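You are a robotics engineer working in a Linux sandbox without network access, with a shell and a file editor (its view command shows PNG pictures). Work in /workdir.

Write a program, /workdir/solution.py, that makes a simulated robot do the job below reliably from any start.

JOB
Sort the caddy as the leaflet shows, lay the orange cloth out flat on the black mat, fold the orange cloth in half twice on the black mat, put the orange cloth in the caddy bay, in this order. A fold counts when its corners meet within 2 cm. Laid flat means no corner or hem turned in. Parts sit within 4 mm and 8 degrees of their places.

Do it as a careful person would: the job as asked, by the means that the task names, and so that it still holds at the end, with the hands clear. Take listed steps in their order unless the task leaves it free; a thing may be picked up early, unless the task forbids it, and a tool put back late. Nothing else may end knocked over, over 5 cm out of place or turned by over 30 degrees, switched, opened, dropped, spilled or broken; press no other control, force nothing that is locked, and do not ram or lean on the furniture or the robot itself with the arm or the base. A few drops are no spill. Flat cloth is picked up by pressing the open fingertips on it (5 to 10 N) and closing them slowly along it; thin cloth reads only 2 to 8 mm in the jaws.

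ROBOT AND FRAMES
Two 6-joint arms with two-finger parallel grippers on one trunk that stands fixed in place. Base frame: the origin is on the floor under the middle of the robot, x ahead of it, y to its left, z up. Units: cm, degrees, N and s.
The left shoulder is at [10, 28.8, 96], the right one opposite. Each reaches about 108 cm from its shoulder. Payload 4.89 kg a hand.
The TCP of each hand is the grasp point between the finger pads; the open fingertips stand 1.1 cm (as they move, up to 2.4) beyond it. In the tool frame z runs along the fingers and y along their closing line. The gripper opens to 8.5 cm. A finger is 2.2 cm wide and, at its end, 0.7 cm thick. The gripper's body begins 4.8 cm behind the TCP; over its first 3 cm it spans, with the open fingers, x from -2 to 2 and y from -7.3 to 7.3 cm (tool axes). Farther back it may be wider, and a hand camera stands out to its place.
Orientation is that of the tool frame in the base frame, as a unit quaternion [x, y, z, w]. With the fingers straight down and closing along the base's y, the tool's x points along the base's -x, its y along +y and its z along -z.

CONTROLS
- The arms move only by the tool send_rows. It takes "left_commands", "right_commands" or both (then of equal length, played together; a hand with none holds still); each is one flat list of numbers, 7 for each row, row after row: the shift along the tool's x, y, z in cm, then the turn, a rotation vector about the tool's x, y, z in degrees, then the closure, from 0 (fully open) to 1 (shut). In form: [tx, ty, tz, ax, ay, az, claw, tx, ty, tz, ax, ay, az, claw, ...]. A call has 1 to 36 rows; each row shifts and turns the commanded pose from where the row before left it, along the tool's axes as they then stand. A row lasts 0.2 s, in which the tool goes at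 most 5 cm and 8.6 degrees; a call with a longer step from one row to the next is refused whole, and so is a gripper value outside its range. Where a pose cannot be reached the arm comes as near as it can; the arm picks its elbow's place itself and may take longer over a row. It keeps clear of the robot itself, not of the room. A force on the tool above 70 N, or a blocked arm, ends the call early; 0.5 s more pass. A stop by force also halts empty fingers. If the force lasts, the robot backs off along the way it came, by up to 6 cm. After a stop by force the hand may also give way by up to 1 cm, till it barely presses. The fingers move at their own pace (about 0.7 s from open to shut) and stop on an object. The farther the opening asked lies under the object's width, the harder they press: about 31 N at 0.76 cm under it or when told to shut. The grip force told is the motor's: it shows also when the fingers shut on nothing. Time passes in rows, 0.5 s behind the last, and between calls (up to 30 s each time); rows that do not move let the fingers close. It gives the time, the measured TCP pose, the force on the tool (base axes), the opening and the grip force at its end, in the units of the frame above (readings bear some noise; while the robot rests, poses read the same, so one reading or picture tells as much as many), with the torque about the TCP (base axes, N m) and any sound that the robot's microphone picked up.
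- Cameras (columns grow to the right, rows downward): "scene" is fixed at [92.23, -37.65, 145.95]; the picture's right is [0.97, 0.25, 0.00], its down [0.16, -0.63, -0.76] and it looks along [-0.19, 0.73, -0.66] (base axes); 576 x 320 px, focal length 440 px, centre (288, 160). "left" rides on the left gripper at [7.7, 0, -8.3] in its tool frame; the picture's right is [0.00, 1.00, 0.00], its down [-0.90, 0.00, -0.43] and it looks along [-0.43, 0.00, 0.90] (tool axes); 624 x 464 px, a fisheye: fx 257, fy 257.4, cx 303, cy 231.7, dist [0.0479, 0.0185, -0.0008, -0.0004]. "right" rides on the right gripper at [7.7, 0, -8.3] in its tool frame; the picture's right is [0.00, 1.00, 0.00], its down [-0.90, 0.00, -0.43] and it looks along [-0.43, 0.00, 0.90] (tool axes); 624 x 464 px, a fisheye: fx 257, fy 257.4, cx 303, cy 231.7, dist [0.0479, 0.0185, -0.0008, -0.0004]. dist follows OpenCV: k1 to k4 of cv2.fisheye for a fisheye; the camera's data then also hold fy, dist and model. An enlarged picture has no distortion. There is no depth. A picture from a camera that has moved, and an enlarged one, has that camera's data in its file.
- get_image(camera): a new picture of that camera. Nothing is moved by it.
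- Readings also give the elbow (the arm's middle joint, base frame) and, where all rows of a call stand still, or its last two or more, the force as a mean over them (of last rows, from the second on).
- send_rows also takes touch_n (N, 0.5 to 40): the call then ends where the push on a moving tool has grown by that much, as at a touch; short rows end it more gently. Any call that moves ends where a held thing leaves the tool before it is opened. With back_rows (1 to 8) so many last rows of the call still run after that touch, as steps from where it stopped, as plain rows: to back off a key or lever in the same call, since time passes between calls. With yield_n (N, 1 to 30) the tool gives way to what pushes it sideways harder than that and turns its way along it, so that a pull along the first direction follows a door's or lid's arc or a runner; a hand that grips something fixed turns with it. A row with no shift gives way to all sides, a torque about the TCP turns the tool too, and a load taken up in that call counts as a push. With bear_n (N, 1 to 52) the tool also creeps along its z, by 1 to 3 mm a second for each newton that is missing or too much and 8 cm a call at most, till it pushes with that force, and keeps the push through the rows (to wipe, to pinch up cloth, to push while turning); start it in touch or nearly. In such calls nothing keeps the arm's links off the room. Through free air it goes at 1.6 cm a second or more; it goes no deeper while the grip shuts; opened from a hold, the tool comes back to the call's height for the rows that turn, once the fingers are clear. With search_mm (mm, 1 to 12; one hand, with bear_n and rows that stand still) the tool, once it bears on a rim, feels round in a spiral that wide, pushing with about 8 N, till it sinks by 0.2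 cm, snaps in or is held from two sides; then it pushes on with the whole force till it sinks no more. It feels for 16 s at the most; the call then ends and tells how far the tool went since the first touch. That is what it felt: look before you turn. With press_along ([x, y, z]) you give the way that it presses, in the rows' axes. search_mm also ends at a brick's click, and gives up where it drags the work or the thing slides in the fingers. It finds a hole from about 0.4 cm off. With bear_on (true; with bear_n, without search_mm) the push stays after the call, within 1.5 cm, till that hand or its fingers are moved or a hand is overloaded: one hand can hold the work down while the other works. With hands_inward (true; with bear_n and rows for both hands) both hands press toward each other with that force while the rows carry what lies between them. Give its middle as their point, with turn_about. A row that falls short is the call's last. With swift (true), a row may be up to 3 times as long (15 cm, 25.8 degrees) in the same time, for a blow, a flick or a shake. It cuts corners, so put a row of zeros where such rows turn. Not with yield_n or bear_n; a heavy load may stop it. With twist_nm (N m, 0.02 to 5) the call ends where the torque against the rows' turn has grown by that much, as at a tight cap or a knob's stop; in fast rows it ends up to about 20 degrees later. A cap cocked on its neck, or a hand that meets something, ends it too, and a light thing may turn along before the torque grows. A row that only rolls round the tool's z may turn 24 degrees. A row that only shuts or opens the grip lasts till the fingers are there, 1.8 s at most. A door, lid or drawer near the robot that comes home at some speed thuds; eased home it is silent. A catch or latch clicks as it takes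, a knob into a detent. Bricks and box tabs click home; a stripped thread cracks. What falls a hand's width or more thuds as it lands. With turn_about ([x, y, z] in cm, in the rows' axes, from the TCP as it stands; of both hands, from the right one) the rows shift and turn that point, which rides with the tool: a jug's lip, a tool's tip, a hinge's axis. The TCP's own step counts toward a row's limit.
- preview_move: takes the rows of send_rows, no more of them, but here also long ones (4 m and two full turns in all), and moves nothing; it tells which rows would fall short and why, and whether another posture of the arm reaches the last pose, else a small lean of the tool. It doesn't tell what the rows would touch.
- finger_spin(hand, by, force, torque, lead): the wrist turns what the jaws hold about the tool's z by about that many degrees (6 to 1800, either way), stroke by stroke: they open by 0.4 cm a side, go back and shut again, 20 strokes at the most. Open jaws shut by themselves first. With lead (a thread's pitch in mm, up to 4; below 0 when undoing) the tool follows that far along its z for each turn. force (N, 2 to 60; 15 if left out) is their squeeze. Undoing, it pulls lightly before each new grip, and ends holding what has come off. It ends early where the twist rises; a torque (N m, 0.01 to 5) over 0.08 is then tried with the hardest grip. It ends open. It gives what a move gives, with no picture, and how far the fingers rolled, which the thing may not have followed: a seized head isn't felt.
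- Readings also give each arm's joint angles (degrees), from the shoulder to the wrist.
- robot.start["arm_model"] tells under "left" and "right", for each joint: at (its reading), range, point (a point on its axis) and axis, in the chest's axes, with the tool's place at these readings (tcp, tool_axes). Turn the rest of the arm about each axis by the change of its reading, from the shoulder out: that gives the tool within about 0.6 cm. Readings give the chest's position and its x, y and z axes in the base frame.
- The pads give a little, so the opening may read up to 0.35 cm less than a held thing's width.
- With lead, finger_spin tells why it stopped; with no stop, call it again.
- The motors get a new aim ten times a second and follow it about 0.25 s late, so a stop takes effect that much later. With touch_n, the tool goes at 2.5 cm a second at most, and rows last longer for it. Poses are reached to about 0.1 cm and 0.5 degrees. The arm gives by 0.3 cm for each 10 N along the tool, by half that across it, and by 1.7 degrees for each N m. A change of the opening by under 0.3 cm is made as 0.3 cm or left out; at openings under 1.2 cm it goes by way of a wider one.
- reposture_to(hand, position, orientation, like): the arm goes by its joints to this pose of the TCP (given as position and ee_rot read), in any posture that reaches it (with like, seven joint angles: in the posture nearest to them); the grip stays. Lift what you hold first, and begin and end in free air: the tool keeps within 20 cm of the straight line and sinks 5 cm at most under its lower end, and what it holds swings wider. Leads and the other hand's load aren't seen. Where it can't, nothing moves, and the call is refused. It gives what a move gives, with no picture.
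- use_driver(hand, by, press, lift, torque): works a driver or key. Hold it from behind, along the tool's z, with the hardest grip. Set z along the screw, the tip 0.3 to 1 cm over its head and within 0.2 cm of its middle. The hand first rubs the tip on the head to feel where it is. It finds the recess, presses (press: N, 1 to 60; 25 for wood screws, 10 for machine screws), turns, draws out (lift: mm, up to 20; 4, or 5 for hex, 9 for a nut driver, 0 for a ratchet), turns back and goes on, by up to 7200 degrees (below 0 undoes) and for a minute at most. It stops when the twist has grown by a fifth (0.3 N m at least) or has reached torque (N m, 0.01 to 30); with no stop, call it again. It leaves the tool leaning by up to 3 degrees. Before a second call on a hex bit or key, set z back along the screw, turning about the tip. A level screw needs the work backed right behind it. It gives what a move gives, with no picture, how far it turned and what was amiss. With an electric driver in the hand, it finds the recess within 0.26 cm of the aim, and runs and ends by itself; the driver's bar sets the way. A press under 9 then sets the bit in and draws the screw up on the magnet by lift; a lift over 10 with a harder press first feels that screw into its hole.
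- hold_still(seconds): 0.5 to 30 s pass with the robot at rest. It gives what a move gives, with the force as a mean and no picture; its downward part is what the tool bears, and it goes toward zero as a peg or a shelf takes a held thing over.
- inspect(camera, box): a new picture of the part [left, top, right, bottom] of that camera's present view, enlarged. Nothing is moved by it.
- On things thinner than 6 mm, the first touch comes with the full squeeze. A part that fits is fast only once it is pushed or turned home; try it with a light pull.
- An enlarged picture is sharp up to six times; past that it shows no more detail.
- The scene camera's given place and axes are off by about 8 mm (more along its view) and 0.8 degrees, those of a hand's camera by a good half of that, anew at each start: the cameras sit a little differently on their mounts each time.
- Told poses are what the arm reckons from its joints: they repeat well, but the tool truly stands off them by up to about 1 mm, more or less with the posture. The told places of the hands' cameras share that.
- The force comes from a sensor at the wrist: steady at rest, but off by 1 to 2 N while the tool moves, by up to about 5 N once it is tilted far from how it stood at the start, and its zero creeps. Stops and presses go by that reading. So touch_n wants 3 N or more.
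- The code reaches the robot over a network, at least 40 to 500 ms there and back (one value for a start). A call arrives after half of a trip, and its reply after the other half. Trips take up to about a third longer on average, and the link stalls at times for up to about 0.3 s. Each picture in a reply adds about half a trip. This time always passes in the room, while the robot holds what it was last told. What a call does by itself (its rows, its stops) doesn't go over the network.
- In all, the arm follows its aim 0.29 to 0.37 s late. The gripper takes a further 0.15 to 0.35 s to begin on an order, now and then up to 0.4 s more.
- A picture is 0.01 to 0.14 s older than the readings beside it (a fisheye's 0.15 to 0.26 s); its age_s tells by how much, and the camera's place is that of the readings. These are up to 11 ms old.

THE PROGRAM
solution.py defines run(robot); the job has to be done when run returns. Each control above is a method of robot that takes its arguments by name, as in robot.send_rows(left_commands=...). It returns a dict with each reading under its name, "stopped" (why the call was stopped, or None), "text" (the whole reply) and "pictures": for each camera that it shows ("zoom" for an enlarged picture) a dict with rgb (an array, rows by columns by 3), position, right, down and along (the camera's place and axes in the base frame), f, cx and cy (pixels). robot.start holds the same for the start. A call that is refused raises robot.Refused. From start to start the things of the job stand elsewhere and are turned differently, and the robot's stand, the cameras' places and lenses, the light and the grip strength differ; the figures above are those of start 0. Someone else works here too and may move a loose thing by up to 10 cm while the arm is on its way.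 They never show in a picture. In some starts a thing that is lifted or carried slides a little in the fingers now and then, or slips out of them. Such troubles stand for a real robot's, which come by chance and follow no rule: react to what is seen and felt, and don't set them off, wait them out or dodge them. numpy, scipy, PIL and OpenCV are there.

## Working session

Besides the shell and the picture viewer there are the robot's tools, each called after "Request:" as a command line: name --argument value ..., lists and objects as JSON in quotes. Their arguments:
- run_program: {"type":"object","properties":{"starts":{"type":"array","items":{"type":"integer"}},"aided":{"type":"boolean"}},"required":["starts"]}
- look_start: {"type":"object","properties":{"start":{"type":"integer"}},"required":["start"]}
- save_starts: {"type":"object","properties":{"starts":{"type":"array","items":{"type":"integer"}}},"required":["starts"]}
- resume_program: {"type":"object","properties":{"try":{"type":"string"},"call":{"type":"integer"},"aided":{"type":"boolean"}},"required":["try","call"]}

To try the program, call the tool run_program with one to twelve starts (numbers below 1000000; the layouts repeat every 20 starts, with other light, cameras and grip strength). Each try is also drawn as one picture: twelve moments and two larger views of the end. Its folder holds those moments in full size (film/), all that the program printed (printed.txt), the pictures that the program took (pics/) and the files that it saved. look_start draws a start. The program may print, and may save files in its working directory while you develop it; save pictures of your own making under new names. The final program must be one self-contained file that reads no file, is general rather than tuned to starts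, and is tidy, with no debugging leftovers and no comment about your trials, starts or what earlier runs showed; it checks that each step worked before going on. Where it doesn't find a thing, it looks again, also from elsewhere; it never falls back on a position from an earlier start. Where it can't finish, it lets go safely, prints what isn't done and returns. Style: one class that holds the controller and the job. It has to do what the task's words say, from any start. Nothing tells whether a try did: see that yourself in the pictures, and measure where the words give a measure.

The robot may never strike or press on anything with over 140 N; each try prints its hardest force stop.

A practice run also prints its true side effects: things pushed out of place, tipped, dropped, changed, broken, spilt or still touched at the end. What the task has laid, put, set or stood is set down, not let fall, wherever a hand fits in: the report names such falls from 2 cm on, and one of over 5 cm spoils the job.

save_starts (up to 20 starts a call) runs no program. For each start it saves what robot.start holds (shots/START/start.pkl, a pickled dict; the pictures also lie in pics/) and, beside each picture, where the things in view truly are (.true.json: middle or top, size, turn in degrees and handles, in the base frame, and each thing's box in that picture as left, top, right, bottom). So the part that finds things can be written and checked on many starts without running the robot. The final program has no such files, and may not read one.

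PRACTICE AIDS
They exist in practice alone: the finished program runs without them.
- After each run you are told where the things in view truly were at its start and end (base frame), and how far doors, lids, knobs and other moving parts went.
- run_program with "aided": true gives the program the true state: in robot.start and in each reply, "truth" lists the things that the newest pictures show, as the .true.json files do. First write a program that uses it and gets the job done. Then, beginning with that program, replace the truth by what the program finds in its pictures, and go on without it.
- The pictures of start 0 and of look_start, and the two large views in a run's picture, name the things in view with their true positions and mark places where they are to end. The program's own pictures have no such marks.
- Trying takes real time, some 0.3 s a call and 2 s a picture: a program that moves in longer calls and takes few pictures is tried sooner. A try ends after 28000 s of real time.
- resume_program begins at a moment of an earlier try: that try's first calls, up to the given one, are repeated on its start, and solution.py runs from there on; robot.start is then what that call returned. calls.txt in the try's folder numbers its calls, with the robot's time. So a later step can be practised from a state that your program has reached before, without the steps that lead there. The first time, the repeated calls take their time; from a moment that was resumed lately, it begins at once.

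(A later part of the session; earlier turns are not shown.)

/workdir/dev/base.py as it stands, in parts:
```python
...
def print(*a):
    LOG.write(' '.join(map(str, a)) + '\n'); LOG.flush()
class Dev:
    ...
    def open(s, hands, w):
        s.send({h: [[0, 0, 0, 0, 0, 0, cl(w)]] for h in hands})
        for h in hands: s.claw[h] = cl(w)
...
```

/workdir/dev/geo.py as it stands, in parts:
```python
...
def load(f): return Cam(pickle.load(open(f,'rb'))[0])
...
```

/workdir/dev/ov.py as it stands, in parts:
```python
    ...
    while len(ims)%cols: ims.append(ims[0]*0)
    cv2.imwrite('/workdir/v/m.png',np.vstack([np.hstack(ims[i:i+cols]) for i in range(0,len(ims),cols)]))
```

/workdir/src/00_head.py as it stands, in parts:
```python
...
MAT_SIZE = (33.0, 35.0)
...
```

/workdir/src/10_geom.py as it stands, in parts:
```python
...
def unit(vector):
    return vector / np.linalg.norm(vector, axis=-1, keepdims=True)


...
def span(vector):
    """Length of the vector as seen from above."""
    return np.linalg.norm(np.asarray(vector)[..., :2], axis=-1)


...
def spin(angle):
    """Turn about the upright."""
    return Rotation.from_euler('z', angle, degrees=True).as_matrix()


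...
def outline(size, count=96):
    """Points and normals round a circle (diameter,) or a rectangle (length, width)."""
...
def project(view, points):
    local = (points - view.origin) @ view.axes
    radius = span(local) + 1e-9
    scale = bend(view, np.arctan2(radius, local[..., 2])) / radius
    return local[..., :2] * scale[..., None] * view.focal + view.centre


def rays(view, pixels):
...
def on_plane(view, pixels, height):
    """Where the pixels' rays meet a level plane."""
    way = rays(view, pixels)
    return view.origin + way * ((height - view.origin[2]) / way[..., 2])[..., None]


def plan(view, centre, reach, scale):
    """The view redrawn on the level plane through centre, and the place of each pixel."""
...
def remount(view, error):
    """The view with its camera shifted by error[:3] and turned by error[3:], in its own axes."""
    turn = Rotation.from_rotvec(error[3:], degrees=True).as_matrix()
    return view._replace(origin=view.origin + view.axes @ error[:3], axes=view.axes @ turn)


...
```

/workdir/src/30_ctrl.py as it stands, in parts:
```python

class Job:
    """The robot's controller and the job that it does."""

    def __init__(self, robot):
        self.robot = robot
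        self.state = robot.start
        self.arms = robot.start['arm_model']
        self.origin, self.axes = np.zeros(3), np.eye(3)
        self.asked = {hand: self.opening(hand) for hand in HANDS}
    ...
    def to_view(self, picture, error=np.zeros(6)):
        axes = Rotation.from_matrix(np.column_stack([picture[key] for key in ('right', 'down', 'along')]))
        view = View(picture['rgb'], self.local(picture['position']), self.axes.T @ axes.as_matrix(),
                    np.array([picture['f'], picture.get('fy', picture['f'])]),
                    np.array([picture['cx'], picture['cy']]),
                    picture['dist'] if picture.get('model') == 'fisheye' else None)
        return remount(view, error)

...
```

Request:
run_program --starts '[0,1,2,3,4,5,6,7]' --aided true

```text
start 0: the program ran to its end; ended at 84 s after 71 calls; force stops 0; side effects: none; picture: runs/023_start0/film.png
truly, at the start (base frame, cm): blue guitar polish bottle middle [83.8, 27.0, 79.1], turned -45.0 degrees; yellow fretboard oil bottle middle [88.5, 22.3, 78.6], turned -45.0 degrees; green string cleaner bottle middle [77.4, 25.3, 78.1], turned -45.0 degrees; white nut lubricant bottle middle [86.8, 15.9, 77.6], turned -45.0 degrees; red wax pot middle [75.7, 18.9, 76.5], turned -45.0 degrees; purple coarse fret eraser middle [80.4, 14.2, 76.7], turned -45.0 degrees; pink fine fret eraser middle [82.1, 20.6, 76.7], turned -45.0 degrees; orange cloth middle [96.6, 35.7, 75.6], its own corners [[96.6, 45.8, 74.1], [87.1, 35.0, 74.1], [99.2, 26.5, 74.1], [108.1, 36.4, 74.2]], 32% lying open; black mat top [66.5, 44.6, 74.2], turned -45.0 degrees; caddy bay top [82.1, 20.6, 74.7], turned -45.0 degrees
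truly, at the end (base frame, cm): blue guitar polish bottle middle [83.8, 27.0, 79.1], turned -45.0 degrees; yellow fretboard oil bottle middle [88.5, 22.3, 78.6], turned -45.0 degrees; green string cleaner bottle middle [77.4, 25.3, 78.1], turned -45.0 degrees; white nut lubricant bottle middle [86.8, 15.9, 77.6], turned -45.0 degrees; red wax pot middle [75.7, 18.9, 76.5], turned -45.0 degrees; purple coarse fret eraser middle [80.4, 14.2, 76.7], turned -45.0 degrees; pink fine fret eraser middle [82.1, 20.6, 76.7], turned -45.0 degrees; orange cloth middle [96.6, 35.7, 75.6], its own corners [[96.6, 45.8, 74.1], [87.1, 35.0, 74.1], [99.2, 26.5, 74.1], [108.1, 36.4, 74.2]], 32% lying open; black mat top [66.5, 44.6, 74.2], turned -45.0 degrees; caddy bay top [82.1, 20.6, 74.7], turned -45.0 degrees; care kit caddy middle [86.3, 16.4, 75.3], turned -45.0 degrees

start 1: the program ran to its end; ended at 81 s after 71 calls; force stops 0; side effects: none; picture: runs/023_start1/film.png
truly, at the start (base frame, cm): blue guitar polish bottle middle [83.8, 27.0, 79.1], turned -45.0 degrees; yellow fretboard oil bottle middle [88.5, 22.3, 78.6], turned -45.0 degrees; green string cleaner bottle middle [77.4, 25.2, 78.1], turned -45.0 degrees; white nut lubricant bottle middle [86.8, 15.9, 77.6], turned -45.0 degrees; red wax pot middle [75.7, 18.9, 76.5], turned -45.0 degrees; purple coarse fret eraser middle [80.4, 14.2, 76.7], turned -45.0 degrees; pink fine fret eraser middle [82.1, 20.6, 76.7], turned -45.0 degrees; orange cloth middle [96.6, 35.7, 75.6], its own corners [[96.6, 45.8, 74.1], [87.1, 35.0, 74.1], [99.2, 26.5, 74.1], [108.1, 36.4, 74.2]], 32% lying open; black mat top [66.5, 44.6, 74.2], turned -45.0 degrees; caddy bay top [82.1, 20.6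, 74.7], turned -45.0 degrees; blue t-shirt middle [32.9, 81.8, 77.1], its own corners (two of the hem, then the upper outer ends) [[25.4, 80.7, 74.4], [29.5, 80.1, 74.4], [39.2, 78.3, 74.3], [22.3, 84.5, 74.3]], the middle of its top edge [43.8, 88.8, 75.6], 18% lying open
truly, at the end (base frame, cm): blue guitar polish bottle middle [83.8, 27.0, 79.1], turned -45.0 degrees; yellow fretboard oil bottle middle [88.5, 22.3, 78.6], turned -45.0 degrees; green string cleaner bottle middle [77.4, 25.2, 78.1], turned -45.0 degrees; white nut lubricant bottle middle [86.8, 15.9, 77.6], turned -45.0 degrees; red wax pot middle [75.7, 18.9, 76.5], turned -45.0 degrees; purple coarse fret eraser middle [80.4, 14.2, 76.7], turned -45.0 degrees; pink fine fret eraser middle [82.1, 20.6, 76.7], turned -45.0 degrees; orange cloth middle [96.6, 35.7, 75.6], its own corners [[96.6, 45.8, 74.1], [87.1, 35.0, 74.1], [99.2, 26.5, 74.1], [108.1, 36.4, 74.2]], 32% lying open; black mat top [66.5, 44.6, 74.2], turned -45.0 degrees; caddy bay top [82.1, 20.6, 74.7], turned -45.0 degrees; care kit caddy middle [86.3, 16.3, 75.3], turned -45.0 degrees

start 2: the program ran to its end; ended at 100 s after 71 calls; force stops 0; side effects: none; picture: runs/023_start2/film.png
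truly, at the start (base frame, cm): blue guitar polish bottle middle [83.8, 27.0, 79.1], turned -45.0 degrees; yellow fretboard oil bottle middle [88.5, 22.3, 78.6], turned -45.0 degrees; green string cleaner bottle middle [77.4, 25.2, 78.1], turned -45.0 degrees; white nut lubricant bottle middle [86.8, 15.9, 77.6], turned -45.0 degrees; red wax pot middle [75.7, 18.9, 76.5], turned -45.0 degrees; purple coarse fret eraser middle [80.4, 14.2, 76.7], turned -45.0 degrees; pink fine fret eraser middle [82.1, 20.6, 76.7], turned -45.0 degrees; orange cloth middle [96.6, 35.7, 75.6], its own corners [[96.6, 45.8, 74.1], [87.1, 35.0, 74.1], [99.2, 26.5, 74.1], [108.1, 36.4, 74.2]], 32% lying open; black mat top [66.5, 44.6, 74.2], turned -45.0 degrees; caddy bay top [82.1, 20.6, 74.7], turned -45.0 degrees; blue t-shirt middle [32.9, 81.8, 77.1], its own corners (two of the hem, then the upper outer ends) [[25.4, 80.7, 74.4], [29.5, 80.1, 74.4], [39.2, 78.3, 74.3], [22.3, 84.5, 74.3]], the middle of its top edge [43.8, 88.8, 75.6], 18% lying open; care kit caddy middle [86.3, 16.3, 75.3], turned -45.0 degrees
truly, at the end (base frame, cm): blue guitar polish bottle middle [83.8, 27.0, 79.1], turned -45.0 degrees; yellow fretboard oil bottle middle [88.5, 22.3, 78.6], turned -45.0 degrees; green string cleaner bottle middle [77.4, 25.2, 78.1], turned -45.0 degrees; white nut lubricant bottle middle [86.8, 15.9, 77.6], turned -45.0 degrees; red wax pot middle [75.7, 18.9, 76.5], turned -45.0 degrees; purple coarse fret eraser middle [80.4, 14.2, 76.7], turned -45.0 degrees; pink fine fret eraser middle [82.1, 20.6, 76.7], turned -45.0 degrees; orange cloth middle [96.6, 35.7, 75.6], its own corners [[96.6, 45.8, 74.1], [87.1, 35.0, 74.1], [99.2, 26.5, 74.1], [108.1, 36.4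, 74.2]], 32% lying open; black mat top [66.5, 44.6, 74.2], turned -45.0 degrees; caddy bay top [82.1, 20.6, 74.7], turned -45.0 degrees; care kit caddy middle [86.3, 16.3, 75.3], turned -45.0 degrees

start 3: the program ran to its end; ended at 89 s after 71 calls; force stops 0; side effects: none; picture: runs/023_start3/film.png
truly, at the start (base frame, cm): blue guitar polish bottle middle [83.8, 27.0, 79.1], turned -45.0 degrees; yellow fretboard oil bottle middle [88.5, 22.3, 78.6], turned -45.0 degrees; green string cleaner bottle middle [77.4, 25.2, 78.1], turned -45.0 degrees; white nut lubricant bottle middle [86.8, 15.9, 77.6], turned -45.0 degrees; red wax pot middle [75.7, 18.9, 76.5], turned -45.0 degrees; purple coarse fret eraser middle [80.4, 14.2, 76.7], turned -45.0 degrees; pink fine fret eraser middle [82.1, 20.6, 76.7], turned -45.0 degrees; orange cloth middle [96.6, 35.7, 75.6], its own corners [[96.6, 45.8, 74.1], [87.1, 35.0, 74.1], [99.2, 26.5, 74.1], [108.1, 36.4, 74.2]], 32% lying open; black mat top [66.5, 44.6, 74.2], turned -45.0 degrees; caddy bay top [82.1, 20.6, 74.7], turned -45.0 degrees; care kit caddy middle [86.3, 16.3, 75.3], turned -45.0 degrees
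truly, at the end (base frame, cm): blue guitar polish bottle middle [83.8, 27.0, 79.1], turned -45.0 degrees; yellow fretboard oil bottle middle [88.5, 22.3, 78.6], turned -45.0 degrees; green string cleaner bottle middle [77.4, 25.2, 78.1], turned -45.0 degrees; white nut lubricant bottle middle [86.8, 15.9, 77.6], turned -45.0 degrees; red wax pot middle [75.7, 18.9, 76.5], turned -45.0 degrees; purple coarse fret eraser middle [80.4, 14.2, 76.7], turned -45.0 degrees; pink fine fret eraser middle [82.1, 20.6, 76.7], turned -45.0 degrees; orange cloth middle [96.6, 35.7, 75.6], its own corners [[96.6, 45.8, 74.1], [87.1, 35.0, 74.1], [99.2, 26.5, 74.1], [108.1, 36.4, 74.2]], 32% lying open; black mat top [66.5, 44.6, 74.2], turned -45.0 degrees; caddy bay top [82.1, 20.6, 74.7], turned -45.0 degrees; care kit caddy middle [86.3, 16.3, 75.3], turned -45.0 degrees

start 4: the program ran to its end; ended at 119 s after 71 calls; force stops 0; side effects: none; picture: runs/023_start4/film.png
truly, at the start (base frame, cm): blue guitar polish bottle middle [83.8, 27.0, 79.1], turned -45.0 degrees; yellow fretboard oil bottle middle [88.5, 22.3, 78.6], turned -45.0 degrees; green string cleaner bottle middle [77.4, 25.3, 78.1], turned -45.0 degrees; white nut lubricant bottle middle [86.8, 15.9, 77.6], turned -45.0 degrees; red wax pot middle [75.7, 18.9, 76.5], turned -45.0 degrees; purple coarse fret eraser middle [80.4, 14.2, 76.7], turned -45.0 degrees; pink fine fret eraser middle [82.1, 20.6, 76.7], turned -45.0 degrees; orange cloth middle [96.6, 35.7, 75.6], its own corners [[96.6, 45.8, 74.1], [87.1, 35.0, 74.1], [99.2, 26.5, 74.1], [108.1, 36.4, 74.2]], 32% lying open; black mat top [66.5, 44.6, 74.2], turned -45.0 degrees; caddy bay top [82.1, 20.6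, 74.7], turned -45.0 degrees; blue t-shirt middle [32.8, 81.8, 77.1], its own corners (two of the hem, then the upper outer ends) [[25.4, 80.7, 74.4], [29.5, 80.1, 74.4], [39.2, 78.4, 74.3], [22.3, 84.5, 74.3]], the middle of its top edge [43.8, 88.8, 75.6], 18% lying open
truly, at the end (base frame, cm): blue guitar polish bottle middle [83.8, 27.0, 79.1], turned -45.0 degrees; yellow fretboard oil bottle middle [88.5, 22.3, 78.6], turned -45.0 degrees; green string cleaner bottle middle [77.4, 25.3, 78.1], turned -45.0 degrees; white nut lubricant bottle middle [86.8, 15.9, 77.6], turned -45.0 degrees; red wax pot middle [75.7, 18.9, 76.5], turned -45.0 degrees; purple coarse fret eraser middle [80.4, 14.2, 76.7], turned -45.0 degrees; pink fine fret eraser middle [82.1, 20.6, 76.7], turned -45.0 degrees; orange cloth middle [96.6, 35.7, 75.6], its own corners [[96.6, 45.8, 74.1], [87.1, 35.0, 74.1], [99.2, 26.5, 74.1], [108.1, 36.4, 74.2]], 32% lying open; black mat top [66.5, 44.6, 74.2], turned -45.0 degrees; caddy bay top [82.1, 20.6, 74.7], turned -45.0 degrees; care kit caddy middle [86.3, 16.4, 75.3], turned -45.0 degrees

start 5: the program ran to its end; ended at 103 s after 71 calls; force stops 0; side effects: none; picture: runs/023_start5/film.png
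truly, at the start (base frame, cm): blue guitar polish bottle middle [83.8, 27.0, 79.1], turned -45.0 degrees; yellow fretboard oil bottle middle [88.5, 22.3, 78.6], turned -45.0 degrees; green string cleaner bottle middle [77.4, 25.2, 78.1], turned -45.0 degrees; white nut lubricant bottle middle [86.8, 15.9, 77.6], turned -45.0 degrees; red wax pot middle [75.7, 18.9, 76.5], turned -45.0 degrees; purple coarse fret eraser middle [80.4, 14.2, 76.7], turned -45.0 degrees; pink fine fret eraser middle [82.1, 20.6, 76.7], turned -45.0 degrees; orange cloth middle [96.6, 35.7, 75.6], its own corners [[96.6, 45.8, 74.1], [87.1, 35.0, 74.1], [99.2, 26.5, 74.1], [108.1, 36.4, 74.2]], 32% lying open; black mat top [66.5, 44.6, 74.2], turned -45.0 degrees; caddy bay top [82.1, 20.6, 74.7], turned -45.0 degrees; blue t-shirt middle [32.9, 81.8, 77.1], its own corners (two of the hem, then the upper outer ends) [[25.4, 80.7, 74.4], [29.5, 80.1, 74.4], [39.2, 78.3, 74.3], [22.3, 84.5, 74.3]], the middle of its top edge [43.8, 88.8, 75.6], 18% lying open
truly, at the end (base frame, cm): blue guitar polish bottle middle [83.8, 27.0, 79.1], turned -45.0 degrees; yellow fretboard oil bottle middle [88.5, 22.3, 78.6], turned -45.0 degrees; green string cleaner bottle middle [77.4, 25.2, 78.1], turned -45.0 degrees; white nut lubricant bottle middle [86.8, 15.9, 77.6], turned -45.0 degrees; red wax pot middle [75.7, 18.9, 76.5], turned -45.0 degrees; purple coarse fret eraser middle [80.4, 14.2, 76.7], turned -45.0 degrees; pink fine fret eraser middle [82.1, 20.6, 76.7], turned -45.0 degrees; orange cloth middle [96.6, 35.7, 75.6], its own corners [[96.6, 45.8, 74.1], [87.1, 35.0, 74.1], [99.2, 26.5, 74.1], [108.1, 36.4, 74.2]], 32% lying open; black mat top [66.5, 44.6, 74.2], turned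 -45.0 degrees; caddy bay top [82.1, 20.6, 74.7], turned -45.0 degrees; care kit caddy middle [86.3, 16.3, 75.3], turned -45.0 degrees

start 6: the program ran to its end; ended at 84 s after 71 calls; force stops 0; side effects: none; picture: runs/023_start6/film.png
truly, at the start (base frame, cm): blue guitar polish bottle middle [83.8, 27.0, 79.1], turned -45.0 degrees; yellow fretboard oil bottle middle [88.5, 22.3, 78.6], turned -45.0 degrees; green string cleaner bottle middle [77.4, 25.2, 78.1], turned -45.0 degrees; white nut lubricant bottle middle [86.8, 15.9, 77.6], turned -45.0 degrees; red wax pot middle [75.7, 18.9, 76.5], turned -45.0 degrees; purple coarse fret eraser middle [80.4, 14.2, 76.7], turned -45.0 degrees; pink fine fret eraser middle [82.1, 20.6, 76.7], turned -45.0 degrees; orange cloth middle [96.6, 35.7, 75.6], its own corners [[96.6, 45.8, 74.1], [87.1, 35.0, 74.1], [99.2, 26.5, 74.1], [108.1, 36.4, 74.2]], 32% lying open; black mat top [66.5, 44.6, 74.2], turned -45.0 degrees; caddy bay top [82.1, 20.6, 74.7], turned -45.0 degrees; care kit caddy middle [86.3, 16.3, 75.3], turned -45.0 degrees; blue t-shirt middle [32.9, 81.8, 77.1], its own corners (two of the hem, then the upper outer ends) [[25.4, 80.7, 74.4], [29.5, 80.1, 74.4], [39.2, 78.3, 74.3], [22.3, 84.5, 74.3]], the middle of its top edge [43.8, 88.8, 75.6], 18% lying open
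truly, at the end (base frame, cm): blue guitar polish bottle middle [83.8, 27.0, 79.1], turned -45.0 degrees; yellow fretboard oil bottle middle [88.5, 22.3, 78.6], turned -45.0 degrees; green string cleaner bottle middle [77.4, 25.2, 78.1], turned -45.0 degrees; white nut lubricant bottle middle [86.8, 15.9, 77.6], turned -45.0 degrees; red wax pot middle [75.7, 18.9, 76.5], turned -45.0 degrees; purple coarse fret eraser middle [80.4, 14.2, 76.7], turned -45.0 degrees; pink fine fret eraser middle [82.1, 20.6, 76.7], turned -45.0 degrees; orange cloth middle [96.6, 35.7, 75.6], its own corners [[96.6, 45.8, 74.1], [87.1, 35.0, 74.1], [99.2, 26.5, 74.1], [108.1, 36.4, 74.2]], 32% lying open; black mat top [66.5, 44.6, 74.2], turned -45.0 degrees; caddy bay top [82.1, 20.6, 74.7], turned -45.0 degrees; care kit caddy middle [86.3, 16.3, 75.3], turned -45.0 degrees

start 7: the program ran to its end; ended at 81 s after 71 calls; force stops 0; side effects: none; picture: runs/023_start7/film.png
truly, at the start (base frame, cm): blue guitar polish bottle middle [83.8, 27.0, 79.1], turned -45.0 degrees; yellow fretboard oil bottle middle [88.5, 22.3, 78.6], turned -45.0 degrees; green string cleaner bottle middle [77.4, 25.2, 78.1], turned -45.0 degrees; white nut lubricant bottle middle [86.8, 15.9, 77.6], turned -45.0 degrees; red wax pot middle [75.7, 18.9, 76.5], turned -45.0 degrees; purple coarse fret eraser middle [80.4, 14.2, 76.7], turned -45.0 degrees; pink fine fret eraser middle [82.1, 20.6, 76.7], turned -45.0 degrees; orange cloth middle [96.6, 35.7, 75.6], its own corners [[96.6, 45.8, 74.1], [87.1, 35.0, 74.1], [99.2, 26.5, 74.1], [108.1, 36.4, 74.2]], 32% lying open; black mat top [66.5, 44.6, 74.2], turned -45.0 degrees; caddy bay top [82.1, 20.6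, 74.7], turned -45.0 degrees
truly, at the end (base frame, cm): blue guitar polish bottle middle [83.8, 27.0, 79.1], turned -45.0 degrees; yellow fretboard oil bottle middle [88.5, 22.3, 78.6], turned -45.0 degrees; green string cleaner bottle middle [77.4, 25.2, 78.1], turned -45.0 degrees; white nut lubricant bottle middle [86.8, 15.9, 77.6], turned -45.0 degrees; red wax pot middle [75.7, 18.9, 76.5], turned -45.0 degrees; purple coarse fret eraser middle [80.4, 14.2, 76.7], turned -45.0 degrees; pink fine fret eraser middle [82.1, 20.6, 76.7], turned -45.0 degrees; orange cloth middle [96.6, 35.7, 75.6], its own corners [[96.6, 45.8, 74.1], [87.1, 35.0, 74.1], [99.2, 26.5, 74.1], [108.1, 36.4, 74.2]], 32% lying open; black mat top [66.5, 44.6, 74.2], turned -45.0 degrees; caddy bay top [82.1, 20.6, 74.7], turned -45.0 degrees; care kit caddy middle [86.3, 16.3, 75.3], turned -45.0 degrees
```

```bash
cd /workdir; cat runs/023_start0/log.txt | head -50; cat > dev/pm.py <<'EOF'
# montage of pickled pictures: pm.py cols width files...
import sys,pickle,cv2,numpy as np,os
cols=int(sys.argv[1]); W=int(sys.argv[2]); ims=[]
for f in sys.argv[3:]:
    im=pickle.load(open(f,'rb'))['pic']['rgb'][:,:,::-1]; h=int(im.shape[0]*W/im.shape[1]); im=cv2.resize(im,(W,h),interpolation=cv2.INTER_AREA)
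    cv2.putText(im,f.split('/')[-2].split('start')[-1]+' '+os.path.basename(f)[:-4],(3,14),0,0.5,(0,255,255),1); ims.append(im)
rows=[]
for i in range(0,len(ims),cols):
    r=ims[i:i+cols]; H=max(a.shape[0] for a in r)
    rows.append(np.hstack([np.pad(a,((0,H-a.shape[0]),(0,0),(0,0))) for a in r]+[np.zeros((H,W,3),np.uint8)]*(cols-len(r))))
cv2.imwrite('/workdir/v/m.png',np.vstack(rows))
EOF
python3 dev/pm.py 6 320 runs/023_start0/p0*.pkl
```

```text
  #2 pic p001 scene
[65.01, 48.39, 70.0] [[0.72, 0.7, 0.0], [-0.7, 0.72, 0.0], [0.0, 0.0, 1.0]]
10.8 [10.03, -4.0, 26.94] [-9.0, 21.7, 0.0, 89.8, 111.2, 90.2, -138.1]
  #5 pic p002 left
15.2 [10.0, -4.0, 26.94] [-9.1, 21.5, 0.0, 90.2, 111.8, 89.8, -53.3]
  #8 pic p003 left
19.8 [10.01, -4.0, 26.95] [-9.0, 21.5, 0.0, 90.1, 111.7, 90.3, 36.7]
  #11 pic p004 left
24.4 [10.01, -3.98, 26.97] [-9.2, 21.5, 0.0, 89.9, 111.4, 89.7, 127.0]
  #14 pic p005 left
  #17 pic p006 left
  #20 pic p007 left
  #23 pic p008 left
  #26 pic p009 left
  #29 pic p010 left
  #32 pic p011 left
49.7 [42.73, 0.69, 13.47] [3.9, 61.5, 0.0, 44.8, 128.2, 71.9, 142.2]
  #35 pic p012 left
53.9 [36.67, 0.71, 13.45] [1.0, 53.2, 0.0, 61.1, 135.2, 70.8, 139.4]
  #38 pic p013 left
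56.4 [42.77, -3.87, 13.43] [6.4, 57.7, 0.0, 52.4, 132.5, 73.1, 145.1]
  #41 pic p014 left
58.8 [36.61, -4.63, 13.46] [3.9, 49.4, 0.0, 68.4, 139.5, 72.0, 142.2]
  #44 pic p015 left
61.2 [36.75, -11.32, 13.46] [8.0, 45.7, 0.0, 76.0, 144.7, 73.7, 146.3]
  #47 pic p016 left
63.6 [42.91, -12.51, 13.45] [11.4, 52.4, 0.0, 63.3, 139.6, 75.1, 149.6]
  #50 pic p017 left
66.0 [42.58, -8.24, 13.4] [8.7, 54.4, 0.0, 59.2, 136.9, 74.0, 147.0]
  #53 pic p018 left
69.0 [28.42, -0.3, 13.55] [-3.0, 43.5, 0.0, 78.8, 141.7, 69.6, 135.6]
  #56 pic p019 left
71.4 [21.86, -0.21, 13.52] [-7.3, 37.6, 0.0, 89.8, 145.5, 67.9, 131.5]
  #59 pic p020 left
74.0 [31.72, -5.87, 13.5] [2.1, 43.3, 0.0, 79.9, 144.4, 71.4, 140.8]
  #62 pic p021 left
76.8 [18.51, -6.01, 13.56] [-6.3, 30.9, 0.0, 101.6, 150.9, 68.6, 132.3]
  #65 pic p022 left
79.3 [21.82, -11.57, 13.59] [-0.4, 30.7, 0.0, 102.5, 153.7, 70.5, 138.3]
  #68 pic p023 left
81.7 [25.12, -5.96, 13.54] [-1.8, 36.9, 0.0, 91.4, 148.3, 70.1, 136.9]
  #71 pic p024 left
84.1 [28.4, -11.65, 13.55] [3.7, 36.9, 0.0, 91.8, 150.4, 71.8, 141.9]
```

View /workdir/v/m.png

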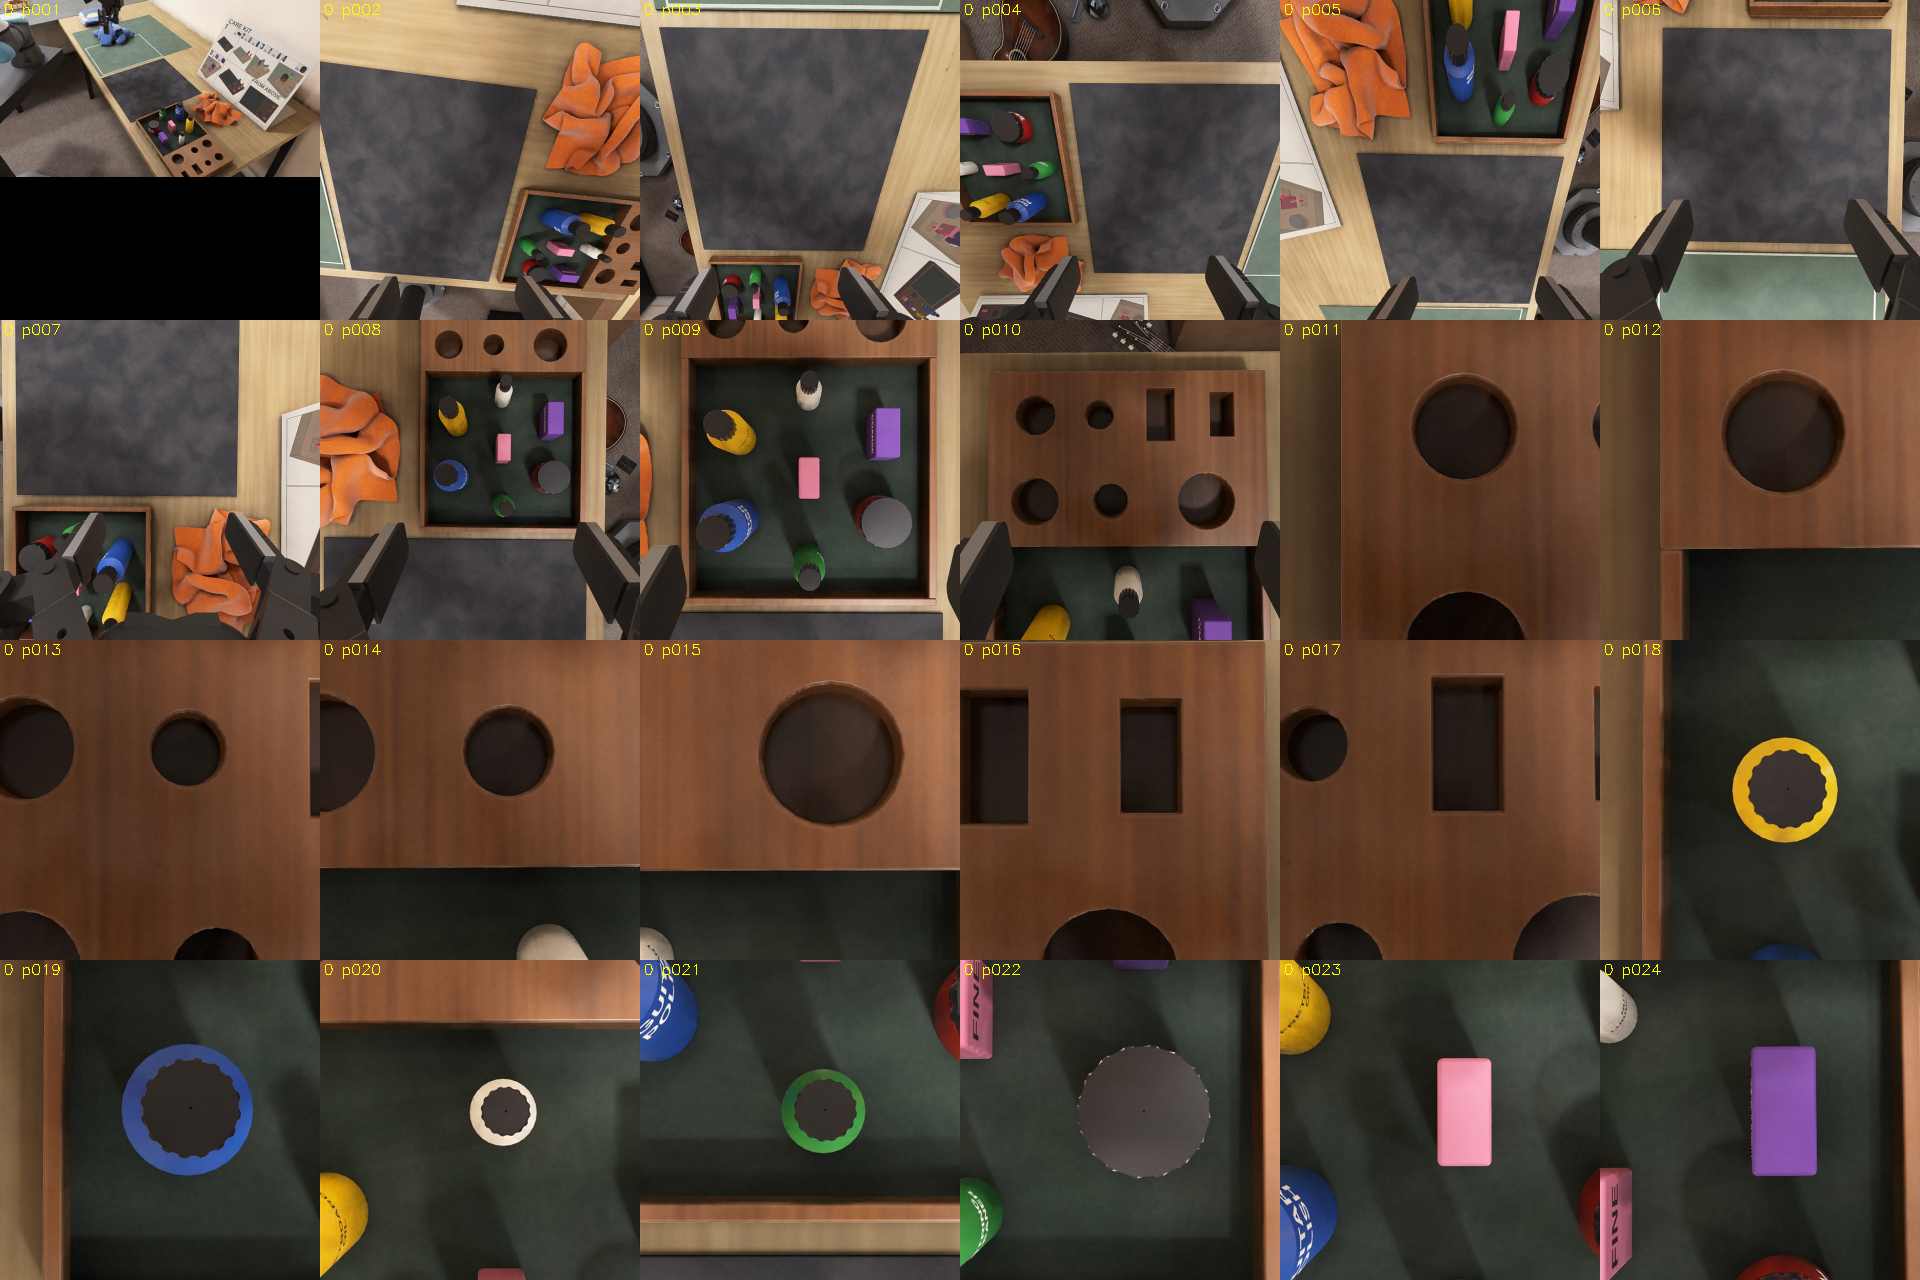

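```bash
cd /workdir && cat >> src/10_geom.py <<'EOF'


def shared_points(views, centre, reach):
    """Pixels that show the same spots: (first view, second view, its pixels, the other's) for each pair."""
    finder = cv2.SIFT_create(2500, contrastThreshold=0.012)
    marks = []
    for view in views:
        rgb, places = plan(view, centre, reach, 11)
        grey = np.sqrt(cv2.cvtColor(rgb, cv2.COLOR_RGB2GRAY) * 255.0).astype(np.uint8)
        keys, looks = finder.detectAndCompute(grey, ndimage.minimum_filter(grey, 15))
        spots = places[0, 0] + np.array([(*key.pt, 0) for key in keys]) / 11
        marks.append((spots, project(view, spots), looks))
    pairs = []
    for a, b in itertools.combinations(range(len(views)), 2):
        found = cv2.BFMatcher().knnMatch(marks[a][2], marks[b][2], k=2)
        i, j = np.array([(m.queryIdx, m.trainIdx) for m, n in found if m.distance < 0.7 * n.distance],
                        int).reshape(-1, 2).T
        near = span(marks[a][0][i] - marks[b][0][j]) < 7
        pairs.append((a, b, marks[a][1][i[near]], marks[b][1][j[near]]))
    return pairs


def fit_mount(views, pairs):
    """The camera's error on its mount that makes the rays meet, their gaps and the points where they do."""
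    own = [(a, b, rays(views[a], first) @ views[a].axes, rays(views[b], second) @ views[b].axes)
           for a, b, first, second in pairs]

    def meet(error):
        moved = [remount(view, error) for view in views]
        gaps, points = [], []
        for a, b, first, second in own:
            first, second = first @ moved[a].axes.T, second @ moved[b].axes.T
            across, base = np.cross(first, second), moved[b].origin - moved[a].origin
            depth = (np.cross(base, second) * across).sum(1) / (across ** 2).sum(1)
            gaps.append(unit(across) @ base)
            points.append(moved[a].origin + first * depth[:, None])
        return np.concatenate(gaps), np.vstack(points)

    error = np.zeros(6)
    for tolerance in (0.5, 0.1, 0.03):
        error = optimize.least_squares(lambda guess: np.r_[meet(guess)[0], 0.05 * guess], error,
                                       loss='cauchy', f_scale=tolerance).x
    return (error, *meet(error))
EOF
cat > dev/off.py <<'EOF'
import pickle,time,glob,os,sys
W='/workdir/'
src=''.join(open(f).read() for f in sorted(glob.glob(W+'src/[0-9]*.py')))
exec(compile(src,'src','exec'))
TRUE=(np.array([66.5,44.6,74.2]),spin(-45))
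def mk(p,frame=TRUE,err=np.zeros(6)):
    j=Job.__new__(Job); j.origin,j.axes=frame; return j.to_view(p,err)
def ld(f,frame=None,err=None):
    d=pickle.load(open(f,'rb'))
    if isinstance(d,tuple): return mk(d[0],frame or TRUE,np.zeros(6) if err is None else err)
    return mk(d['pic'],frame or d['frame'],(d['err'] if err is None else err)*(d['cam']=='left'))
def sheet(ims,cols,out=W+'v/m.png'):
    H=max(a.shape[0] for a in ims); Wd=max(a.shape[1] for a in ims)
    ims=[np.pad(a,((0,H-a.shape[0]),(0,Wd-a.shape[1]),(0,0))) for a in ims]
    while len(ims)%cols: ims.append(ims[0]*0)
    cv2.imwrite(out,np.vstack([np.hstack(ims[i:i+cols]) for i in range(0,len(ims),cols)])[:,:,::-1])
np.set_printoptions(precision=2,suppress=True,linewidth=200)
EOF
cat > /tmp/t3.py <<'EOF'
exec(open('/workdir/dev/off.py').read())
E={}
for k in range(8):
    fs=[W+'runs/023_start%d/p%03d.pkl'%(k,i) for i in range(2,9)]
    fr=pickle.load(open(fs[0],'rb'))['frame']
    vs=[ld(f) for f in fs]; t=time.time()
    pairs=shared_points(vs,np.array([10,0,0.]),28)
    e,g,P=fit_mount(vs,pairs); ok=np.abs(g)<.06
    P=P[ok]; m=(np.abs(P[:,:2])<12).all(1)
    print(k,e,len(g),ok.sum(),'gap %.3f'%np.median(np.abs(g)),'z',np.median(P[m,2])+fr[0][2],m.sum(),'rough',fr[0],round(time.time()-t,1))
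    print('   ',[len(p[2]) for p in pairs])
    print('   ',fit_mount(vs,[p for p in pairs if p[1]<4])[0],fit_mount(vs,[p for p in pairs if p[1]>=4])[0])
    E[k]=e
pickle.dump(E,open('/tmp/E.pkl','wb'))
EOF
python3 /tmp/t3.py
```

```text
0 [-0.39  0.18  0.8  -0.23 -0.33  0.26] 458 222 gap 0.065 z 74.1577421369309 94 rough [65.01 48.39 70.  ] 2.8
    [67, 40, 52, 14, 18, 4, 49, 46, 25, 9, 4, 43, 11, 6, 8, 14, 17, 20, 8, 0, 3]
    [ 0.    2.84 11.94 -0.   -0.19 -0.03] [ 0.05 -0.85  0.47 -1.8  -0.71  0.46]
1 [ 0.11 -0.3   0.21 -0.12  0.2   0.45] 477 292 gap 0.041 z 74.12816676000428 128 rough [64.29 47.22 70.  ] 2.7
    [55, 54, 47, 7, 26, 1, 48, 40, 28, 6, 1, 48, 5, 10, 7, 6, 21, 57, 4, 0, 6]
    [-0.02  1.9  13.7   5.35 -0.74 -0.18] [ 0.05 -0.28  0.23 -0.09  0.28  0.46]
2 [ 0.15 -0.1   0.03 -0.34  0.06  0.19] 615 307 gap 0.060 z 74.22672826801747 119 rough [65.29 45.49 74.  ] 3.4
    [60, 52, 57, 21, 35, 5, 59, 42, 70, 14, 4, 55, 12, 12, 9, 12, 28, 60, 2, 0, 6]
    [ 0.03  6.46  4.31  0.11 -5.14  0.  ] [ 0.08 -0.09  0.05 -0.34  0.09  0.2 ]
3 [-0.13  0.08 -0.07  0.12  0.35  0.32] 386 204 gap 0.053 z 74.12819537686904 104 rough [66.13 47.85 70.  ] 2.3
    [48, 43, 42, 7, 15, 2, 50, 41, 16, 7, 0, 44, 6, 4, 5, 5, 19, 26, 1, 2, 3]
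    [-0.03  5.87  5.56  0.25 26.92  0.08] [-0.12  0.06 -0.08  0.09  0.33  0.32]
4 [-0.13  0.07  0.47 -0.65  0.49 -0.39] 402 148 gap 0.097 z 74.10978842770335 69 rough [66.16 47.19 70.  ] 2.3
    [46, 42, 47, 3, 19, 2, 47, 42, 9, 15, 2, 41, 6, 9, 6, 14, 17, 25, 5, 0, 5]
    [  0.02   3.92   9.66  -0.08 -11.06  -0.  ] [-0.16  0.07  0.47 -0.65  0.52 -0.38]
5 [ 0.02  0.03 -0.63  0.66 -0.32  0.11] 439 197 gap 0.071 z 74.22705783028388 79 rough [67.15 46.57 70.  ] 2.9
    [49, 53, 51, 14, 15, 9, 39, 40, 20, 13, 2, 44, 7, 8, 1, 8, 28, 27, 7, 3, 1]
    [-0.02  4.54  8.34 -0.33  0.02 -0.03] [ 0.01  0.05 -0.66  0.67 -0.29  0.12]
6 [ 0.25 -0.38 -0.55 -0.33 -0.39  0.06] 686 368 gap 0.051 z 74.1593832643425 147 rough [65.14 49.95 74.  ] 2.3
    [83, 61, 66, 18, 29, 5, 74, 62, 55, 17, 4, 53, 14, 19, 6, 11, 24, 62, 11, 0, 12]
    [ -0.02   3.58  10.3    0.06 -79.9    0.01] [ 0.22 -0.37 -0.54 -0.31 -0.35  0.07]
7 [ 0.3  -0.16  0.34  0.56 -0.2  -0.1 ] 754 386 gap 0.057 z 74.28383568962562 129 rough [65.58 45.03 74.  ] 2.6
    [67, 54, 65, 20, 35, 3, 74, 56, 96, 24, 1, 73, 21, 14, 5, 19, 47, 67, 5, 1, 7]
    [ 0.01  1.38 14.97 12.65 -0.49 -0.19] [ 0.26 -0.16  0.39  0.57 -0.18 -0.09]
```

```bash
cd /workdir && python3 - <<'EOF'
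s=open('src/10_geom.py').read()
s=s[:s.index('def shared_points')]
s+='''def trace_edge(view, points, normals, reach):
    """The sharpest step from dark to light along each normal: its place, and whether it is clear."""
    offsets = np.arange(-reach, reach, 0.03)
    pixels = project(view, points[:, None] + normals[:, None] * offsets[:, None]).astype(np.float32)
    red = cv2.remap(view.rgb[..., 0].astype(np.float32), pixels[..., 0], pixels[..., 1], cv2.INTER_LINEAR)
    rise = ndimage.gaussian_filter1d(red, 3, axis=1, order=1)
    near = np.abs(np.arange(len(offsets)) - rise.argmax(1)[:, None]) < 8
    weights = np.maximum(rise - 0.5 * rise.max(1, keepdims=True), 0) * near + 1e-9
    found = points + normals * (weights @ offsets / weights.sum(1))[:, None]
    return found, (rise.max(1) > 3) & ((red + 255 * ~near).min(1) > 0)


def fit_mat(views):
    """Fits the mat's edges in all views: the camera's error on its mount, the mat's middle and yaw."""
    normals = outline(MAT_SIZE)[1]
    guess = np.r_[np.zeros(10), MAT_SIZE]

    def misfit(guess, traces):
        gaps = []
        for view, (pixels, clear) in zip(views, traces):
            points = (on_plane(remount(view, guess[:6]), pixels, guess[8]) - guess[6:9]) @ spin(guess[9])
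            gaps.append(((points - outline(guess[10:])[0]) * normals).sum(1)[clear])
        return np.concatenate([*gaps, 0.02 * guess[:6]])

    for reach, tolerance in ((2.2, 0.4), (1.0, 0.1), (0.6, 0.03)):
        traces = []
        for view in views:
            moved, turn = remount(view, guess[:6]), spin(guess[9]).T
            found, clear = trace_edge(moved, outline(guess[10:])[0] @ turn + guess[6:9], normals @ turn, reach)
            traces.append((project(moved, found), clear))
        fit = optimize.least_squares(misfit, guess, loss='cauchy', f_scale=tolerance, args=(traces,))
        guess = fit.x
    if len(fit.fun) < 150 or np.median(np.abs(fit.fun)) > 0.08:
        raise RuntimeError('the edges of the black mat were not seen clearly')
    return guess[:6], guess[6:9], guess[9]
'''
open('src/10_geom.py','w').write(s)
EOF
cat > /tmp/t3.py <<'EOF'
exec(open('/workdir/dev/off.py').read())
exec(src[src.index('def fit_mat'):src.index('class Job')].replace("return guess[:6], guess[6:9], guess[9]","return guess[:6], guess[6:9], guess[9], guess[10:], len(fit.fun), np.median(np.abs(fit.fun)).round(3)"))
E={}
for k in range(8):
    fs=[W+'runs/023_start%d/p%03d.pkl'%(k,i) for i in range(2,8)]
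    vs=[ld(f,(TRUE[0]+[.5,-.4,.6],spin(-44))) for f in fs]; t=time.time()
    r=fit_mat(vs); print(k,*r[:1],spin(-44)@r[1]+TRUE[0]+[.5,-.4,.6],round(r[2]-44,2),*r[3:],round(time.time()-t,1))
    for sub in ([0,1,2,3,4],[0,1,2,3,5],[1,3,4,5]): print(' ',fit_mat([vs[i] for i in sub])[0])
    E[k]=r[0]
pickle.dump(E,open('/tmp/E.pkl','wb'))
EOF
python3 /tmp/t3.py
```

```text
0 [-0.34  0.18  0.73 -0.23 -0.4   0.28] [66.56 44.55 74.09] -45.04 [32.95 34.94] 515 0.012 0.5
  [-0.37  0.27  0.48 -0.23 -0.28 -0.03]
  [-0.39  0.1   0.93 -0.21 -0.2  -0.21]
  [-0.34  0.2   0.79 -0.19 -0.38  0.25]
1 [ 0.1  -0.31  0.3  -0.1   0.19  0.53] [66.57 44.63 73.99] -44.99 [32.94 34.91] 520 0.01 0.5
  [ 0.1  -0.26  0.11 -0.1   0.21  0.47]
  [ 0.09 -0.34  0.38 -0.1   0.24  0.4 ]
  [ 0.13 -0.31  0.38 -0.08  0.16  0.46]
2 [ 0.17 -0.08  0.02 -0.31  0.02  0.21] [66.64 44.66 74.11] -45.09 [33.08 35.07] 531 0.013 0.6
  [ 0.13 -0.25  0.72 -0.32  0.19 -0.2 ]
  [ 0.19 -0.06 -0.05 -0.32  0.    0.2 ]
  [ 0.18 -0.07  0.11 -0.28 -0.02  0.27]
3 [-0.09  0.14 -0.11  0.19  0.34  0.13] [66.03 45.1  74.04] -44.87 [34.7  35.01] 492 0.015 0.5
  [-0.1   0.2  -0.43  0.17  0.29  0.32]
  [-0.04  0.16 -0.26  0.09  0.1   0.71]
  [-0.05  0.14 -0.01  0.23  0.31  0.  ]
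4 [-0.11  0.17  0.26 -0.51  0.47 -0.42] [66.58 44.55 74.02] -45.0 [33.06 35.05] 504 0.016 0.5
  [-0.08  0.11  0.44 -0.54  0.43 -0.38]
  [-0.14  0.14  0.26 -0.53  0.63 -0.78]
  [-0.11  0.17  0.29 -0.5   0.5  -0.54]
5 [ 0.05 -0.02 -0.39  0.68 -0.37  0.23] [66.61 44.66 74.04] -45.12 [32.93 34.91] 503 0.011 0.5
  [ 0.01  0.08 -0.72  0.68 -0.24 -0.09]
  [ 0.04 -0.05 -0.29  0.69 -0.32  0.08]
  [ 0.04 -0.02 -0.38  0.68 -0.34  0.18]
6 [ 0.32 -0.38 -0.48 -0.3  -0.45 -0.16] [66.65 44.65 74.02] -44.86 [33.   34.99] 574 0.01 0.7
  [ 0.29 -0.4  -0.39 -0.29 -0.39 -0.19]
  [ 0.35 -0.35 -0.53 -0.3  -0.55  0.12]
  [ 0.32 -0.37 -0.54 -0.3  -0.44 -0.15]
7 [ 0.33 -0.18  0.53  0.59 -0.24 -0.09] [66.56 44.58 74.15] -45.12 [33.09 35.07] 529 0.012 0.5
  [ 0.3  -0.16  0.49  0.6  -0.12 -0.39]
  [ 0.27 -0.27  0.61  0.57 -0.02 -0.61]
  [ 0.32 -0.17  0.62  0.63 -0.2  -0.2 ]
```

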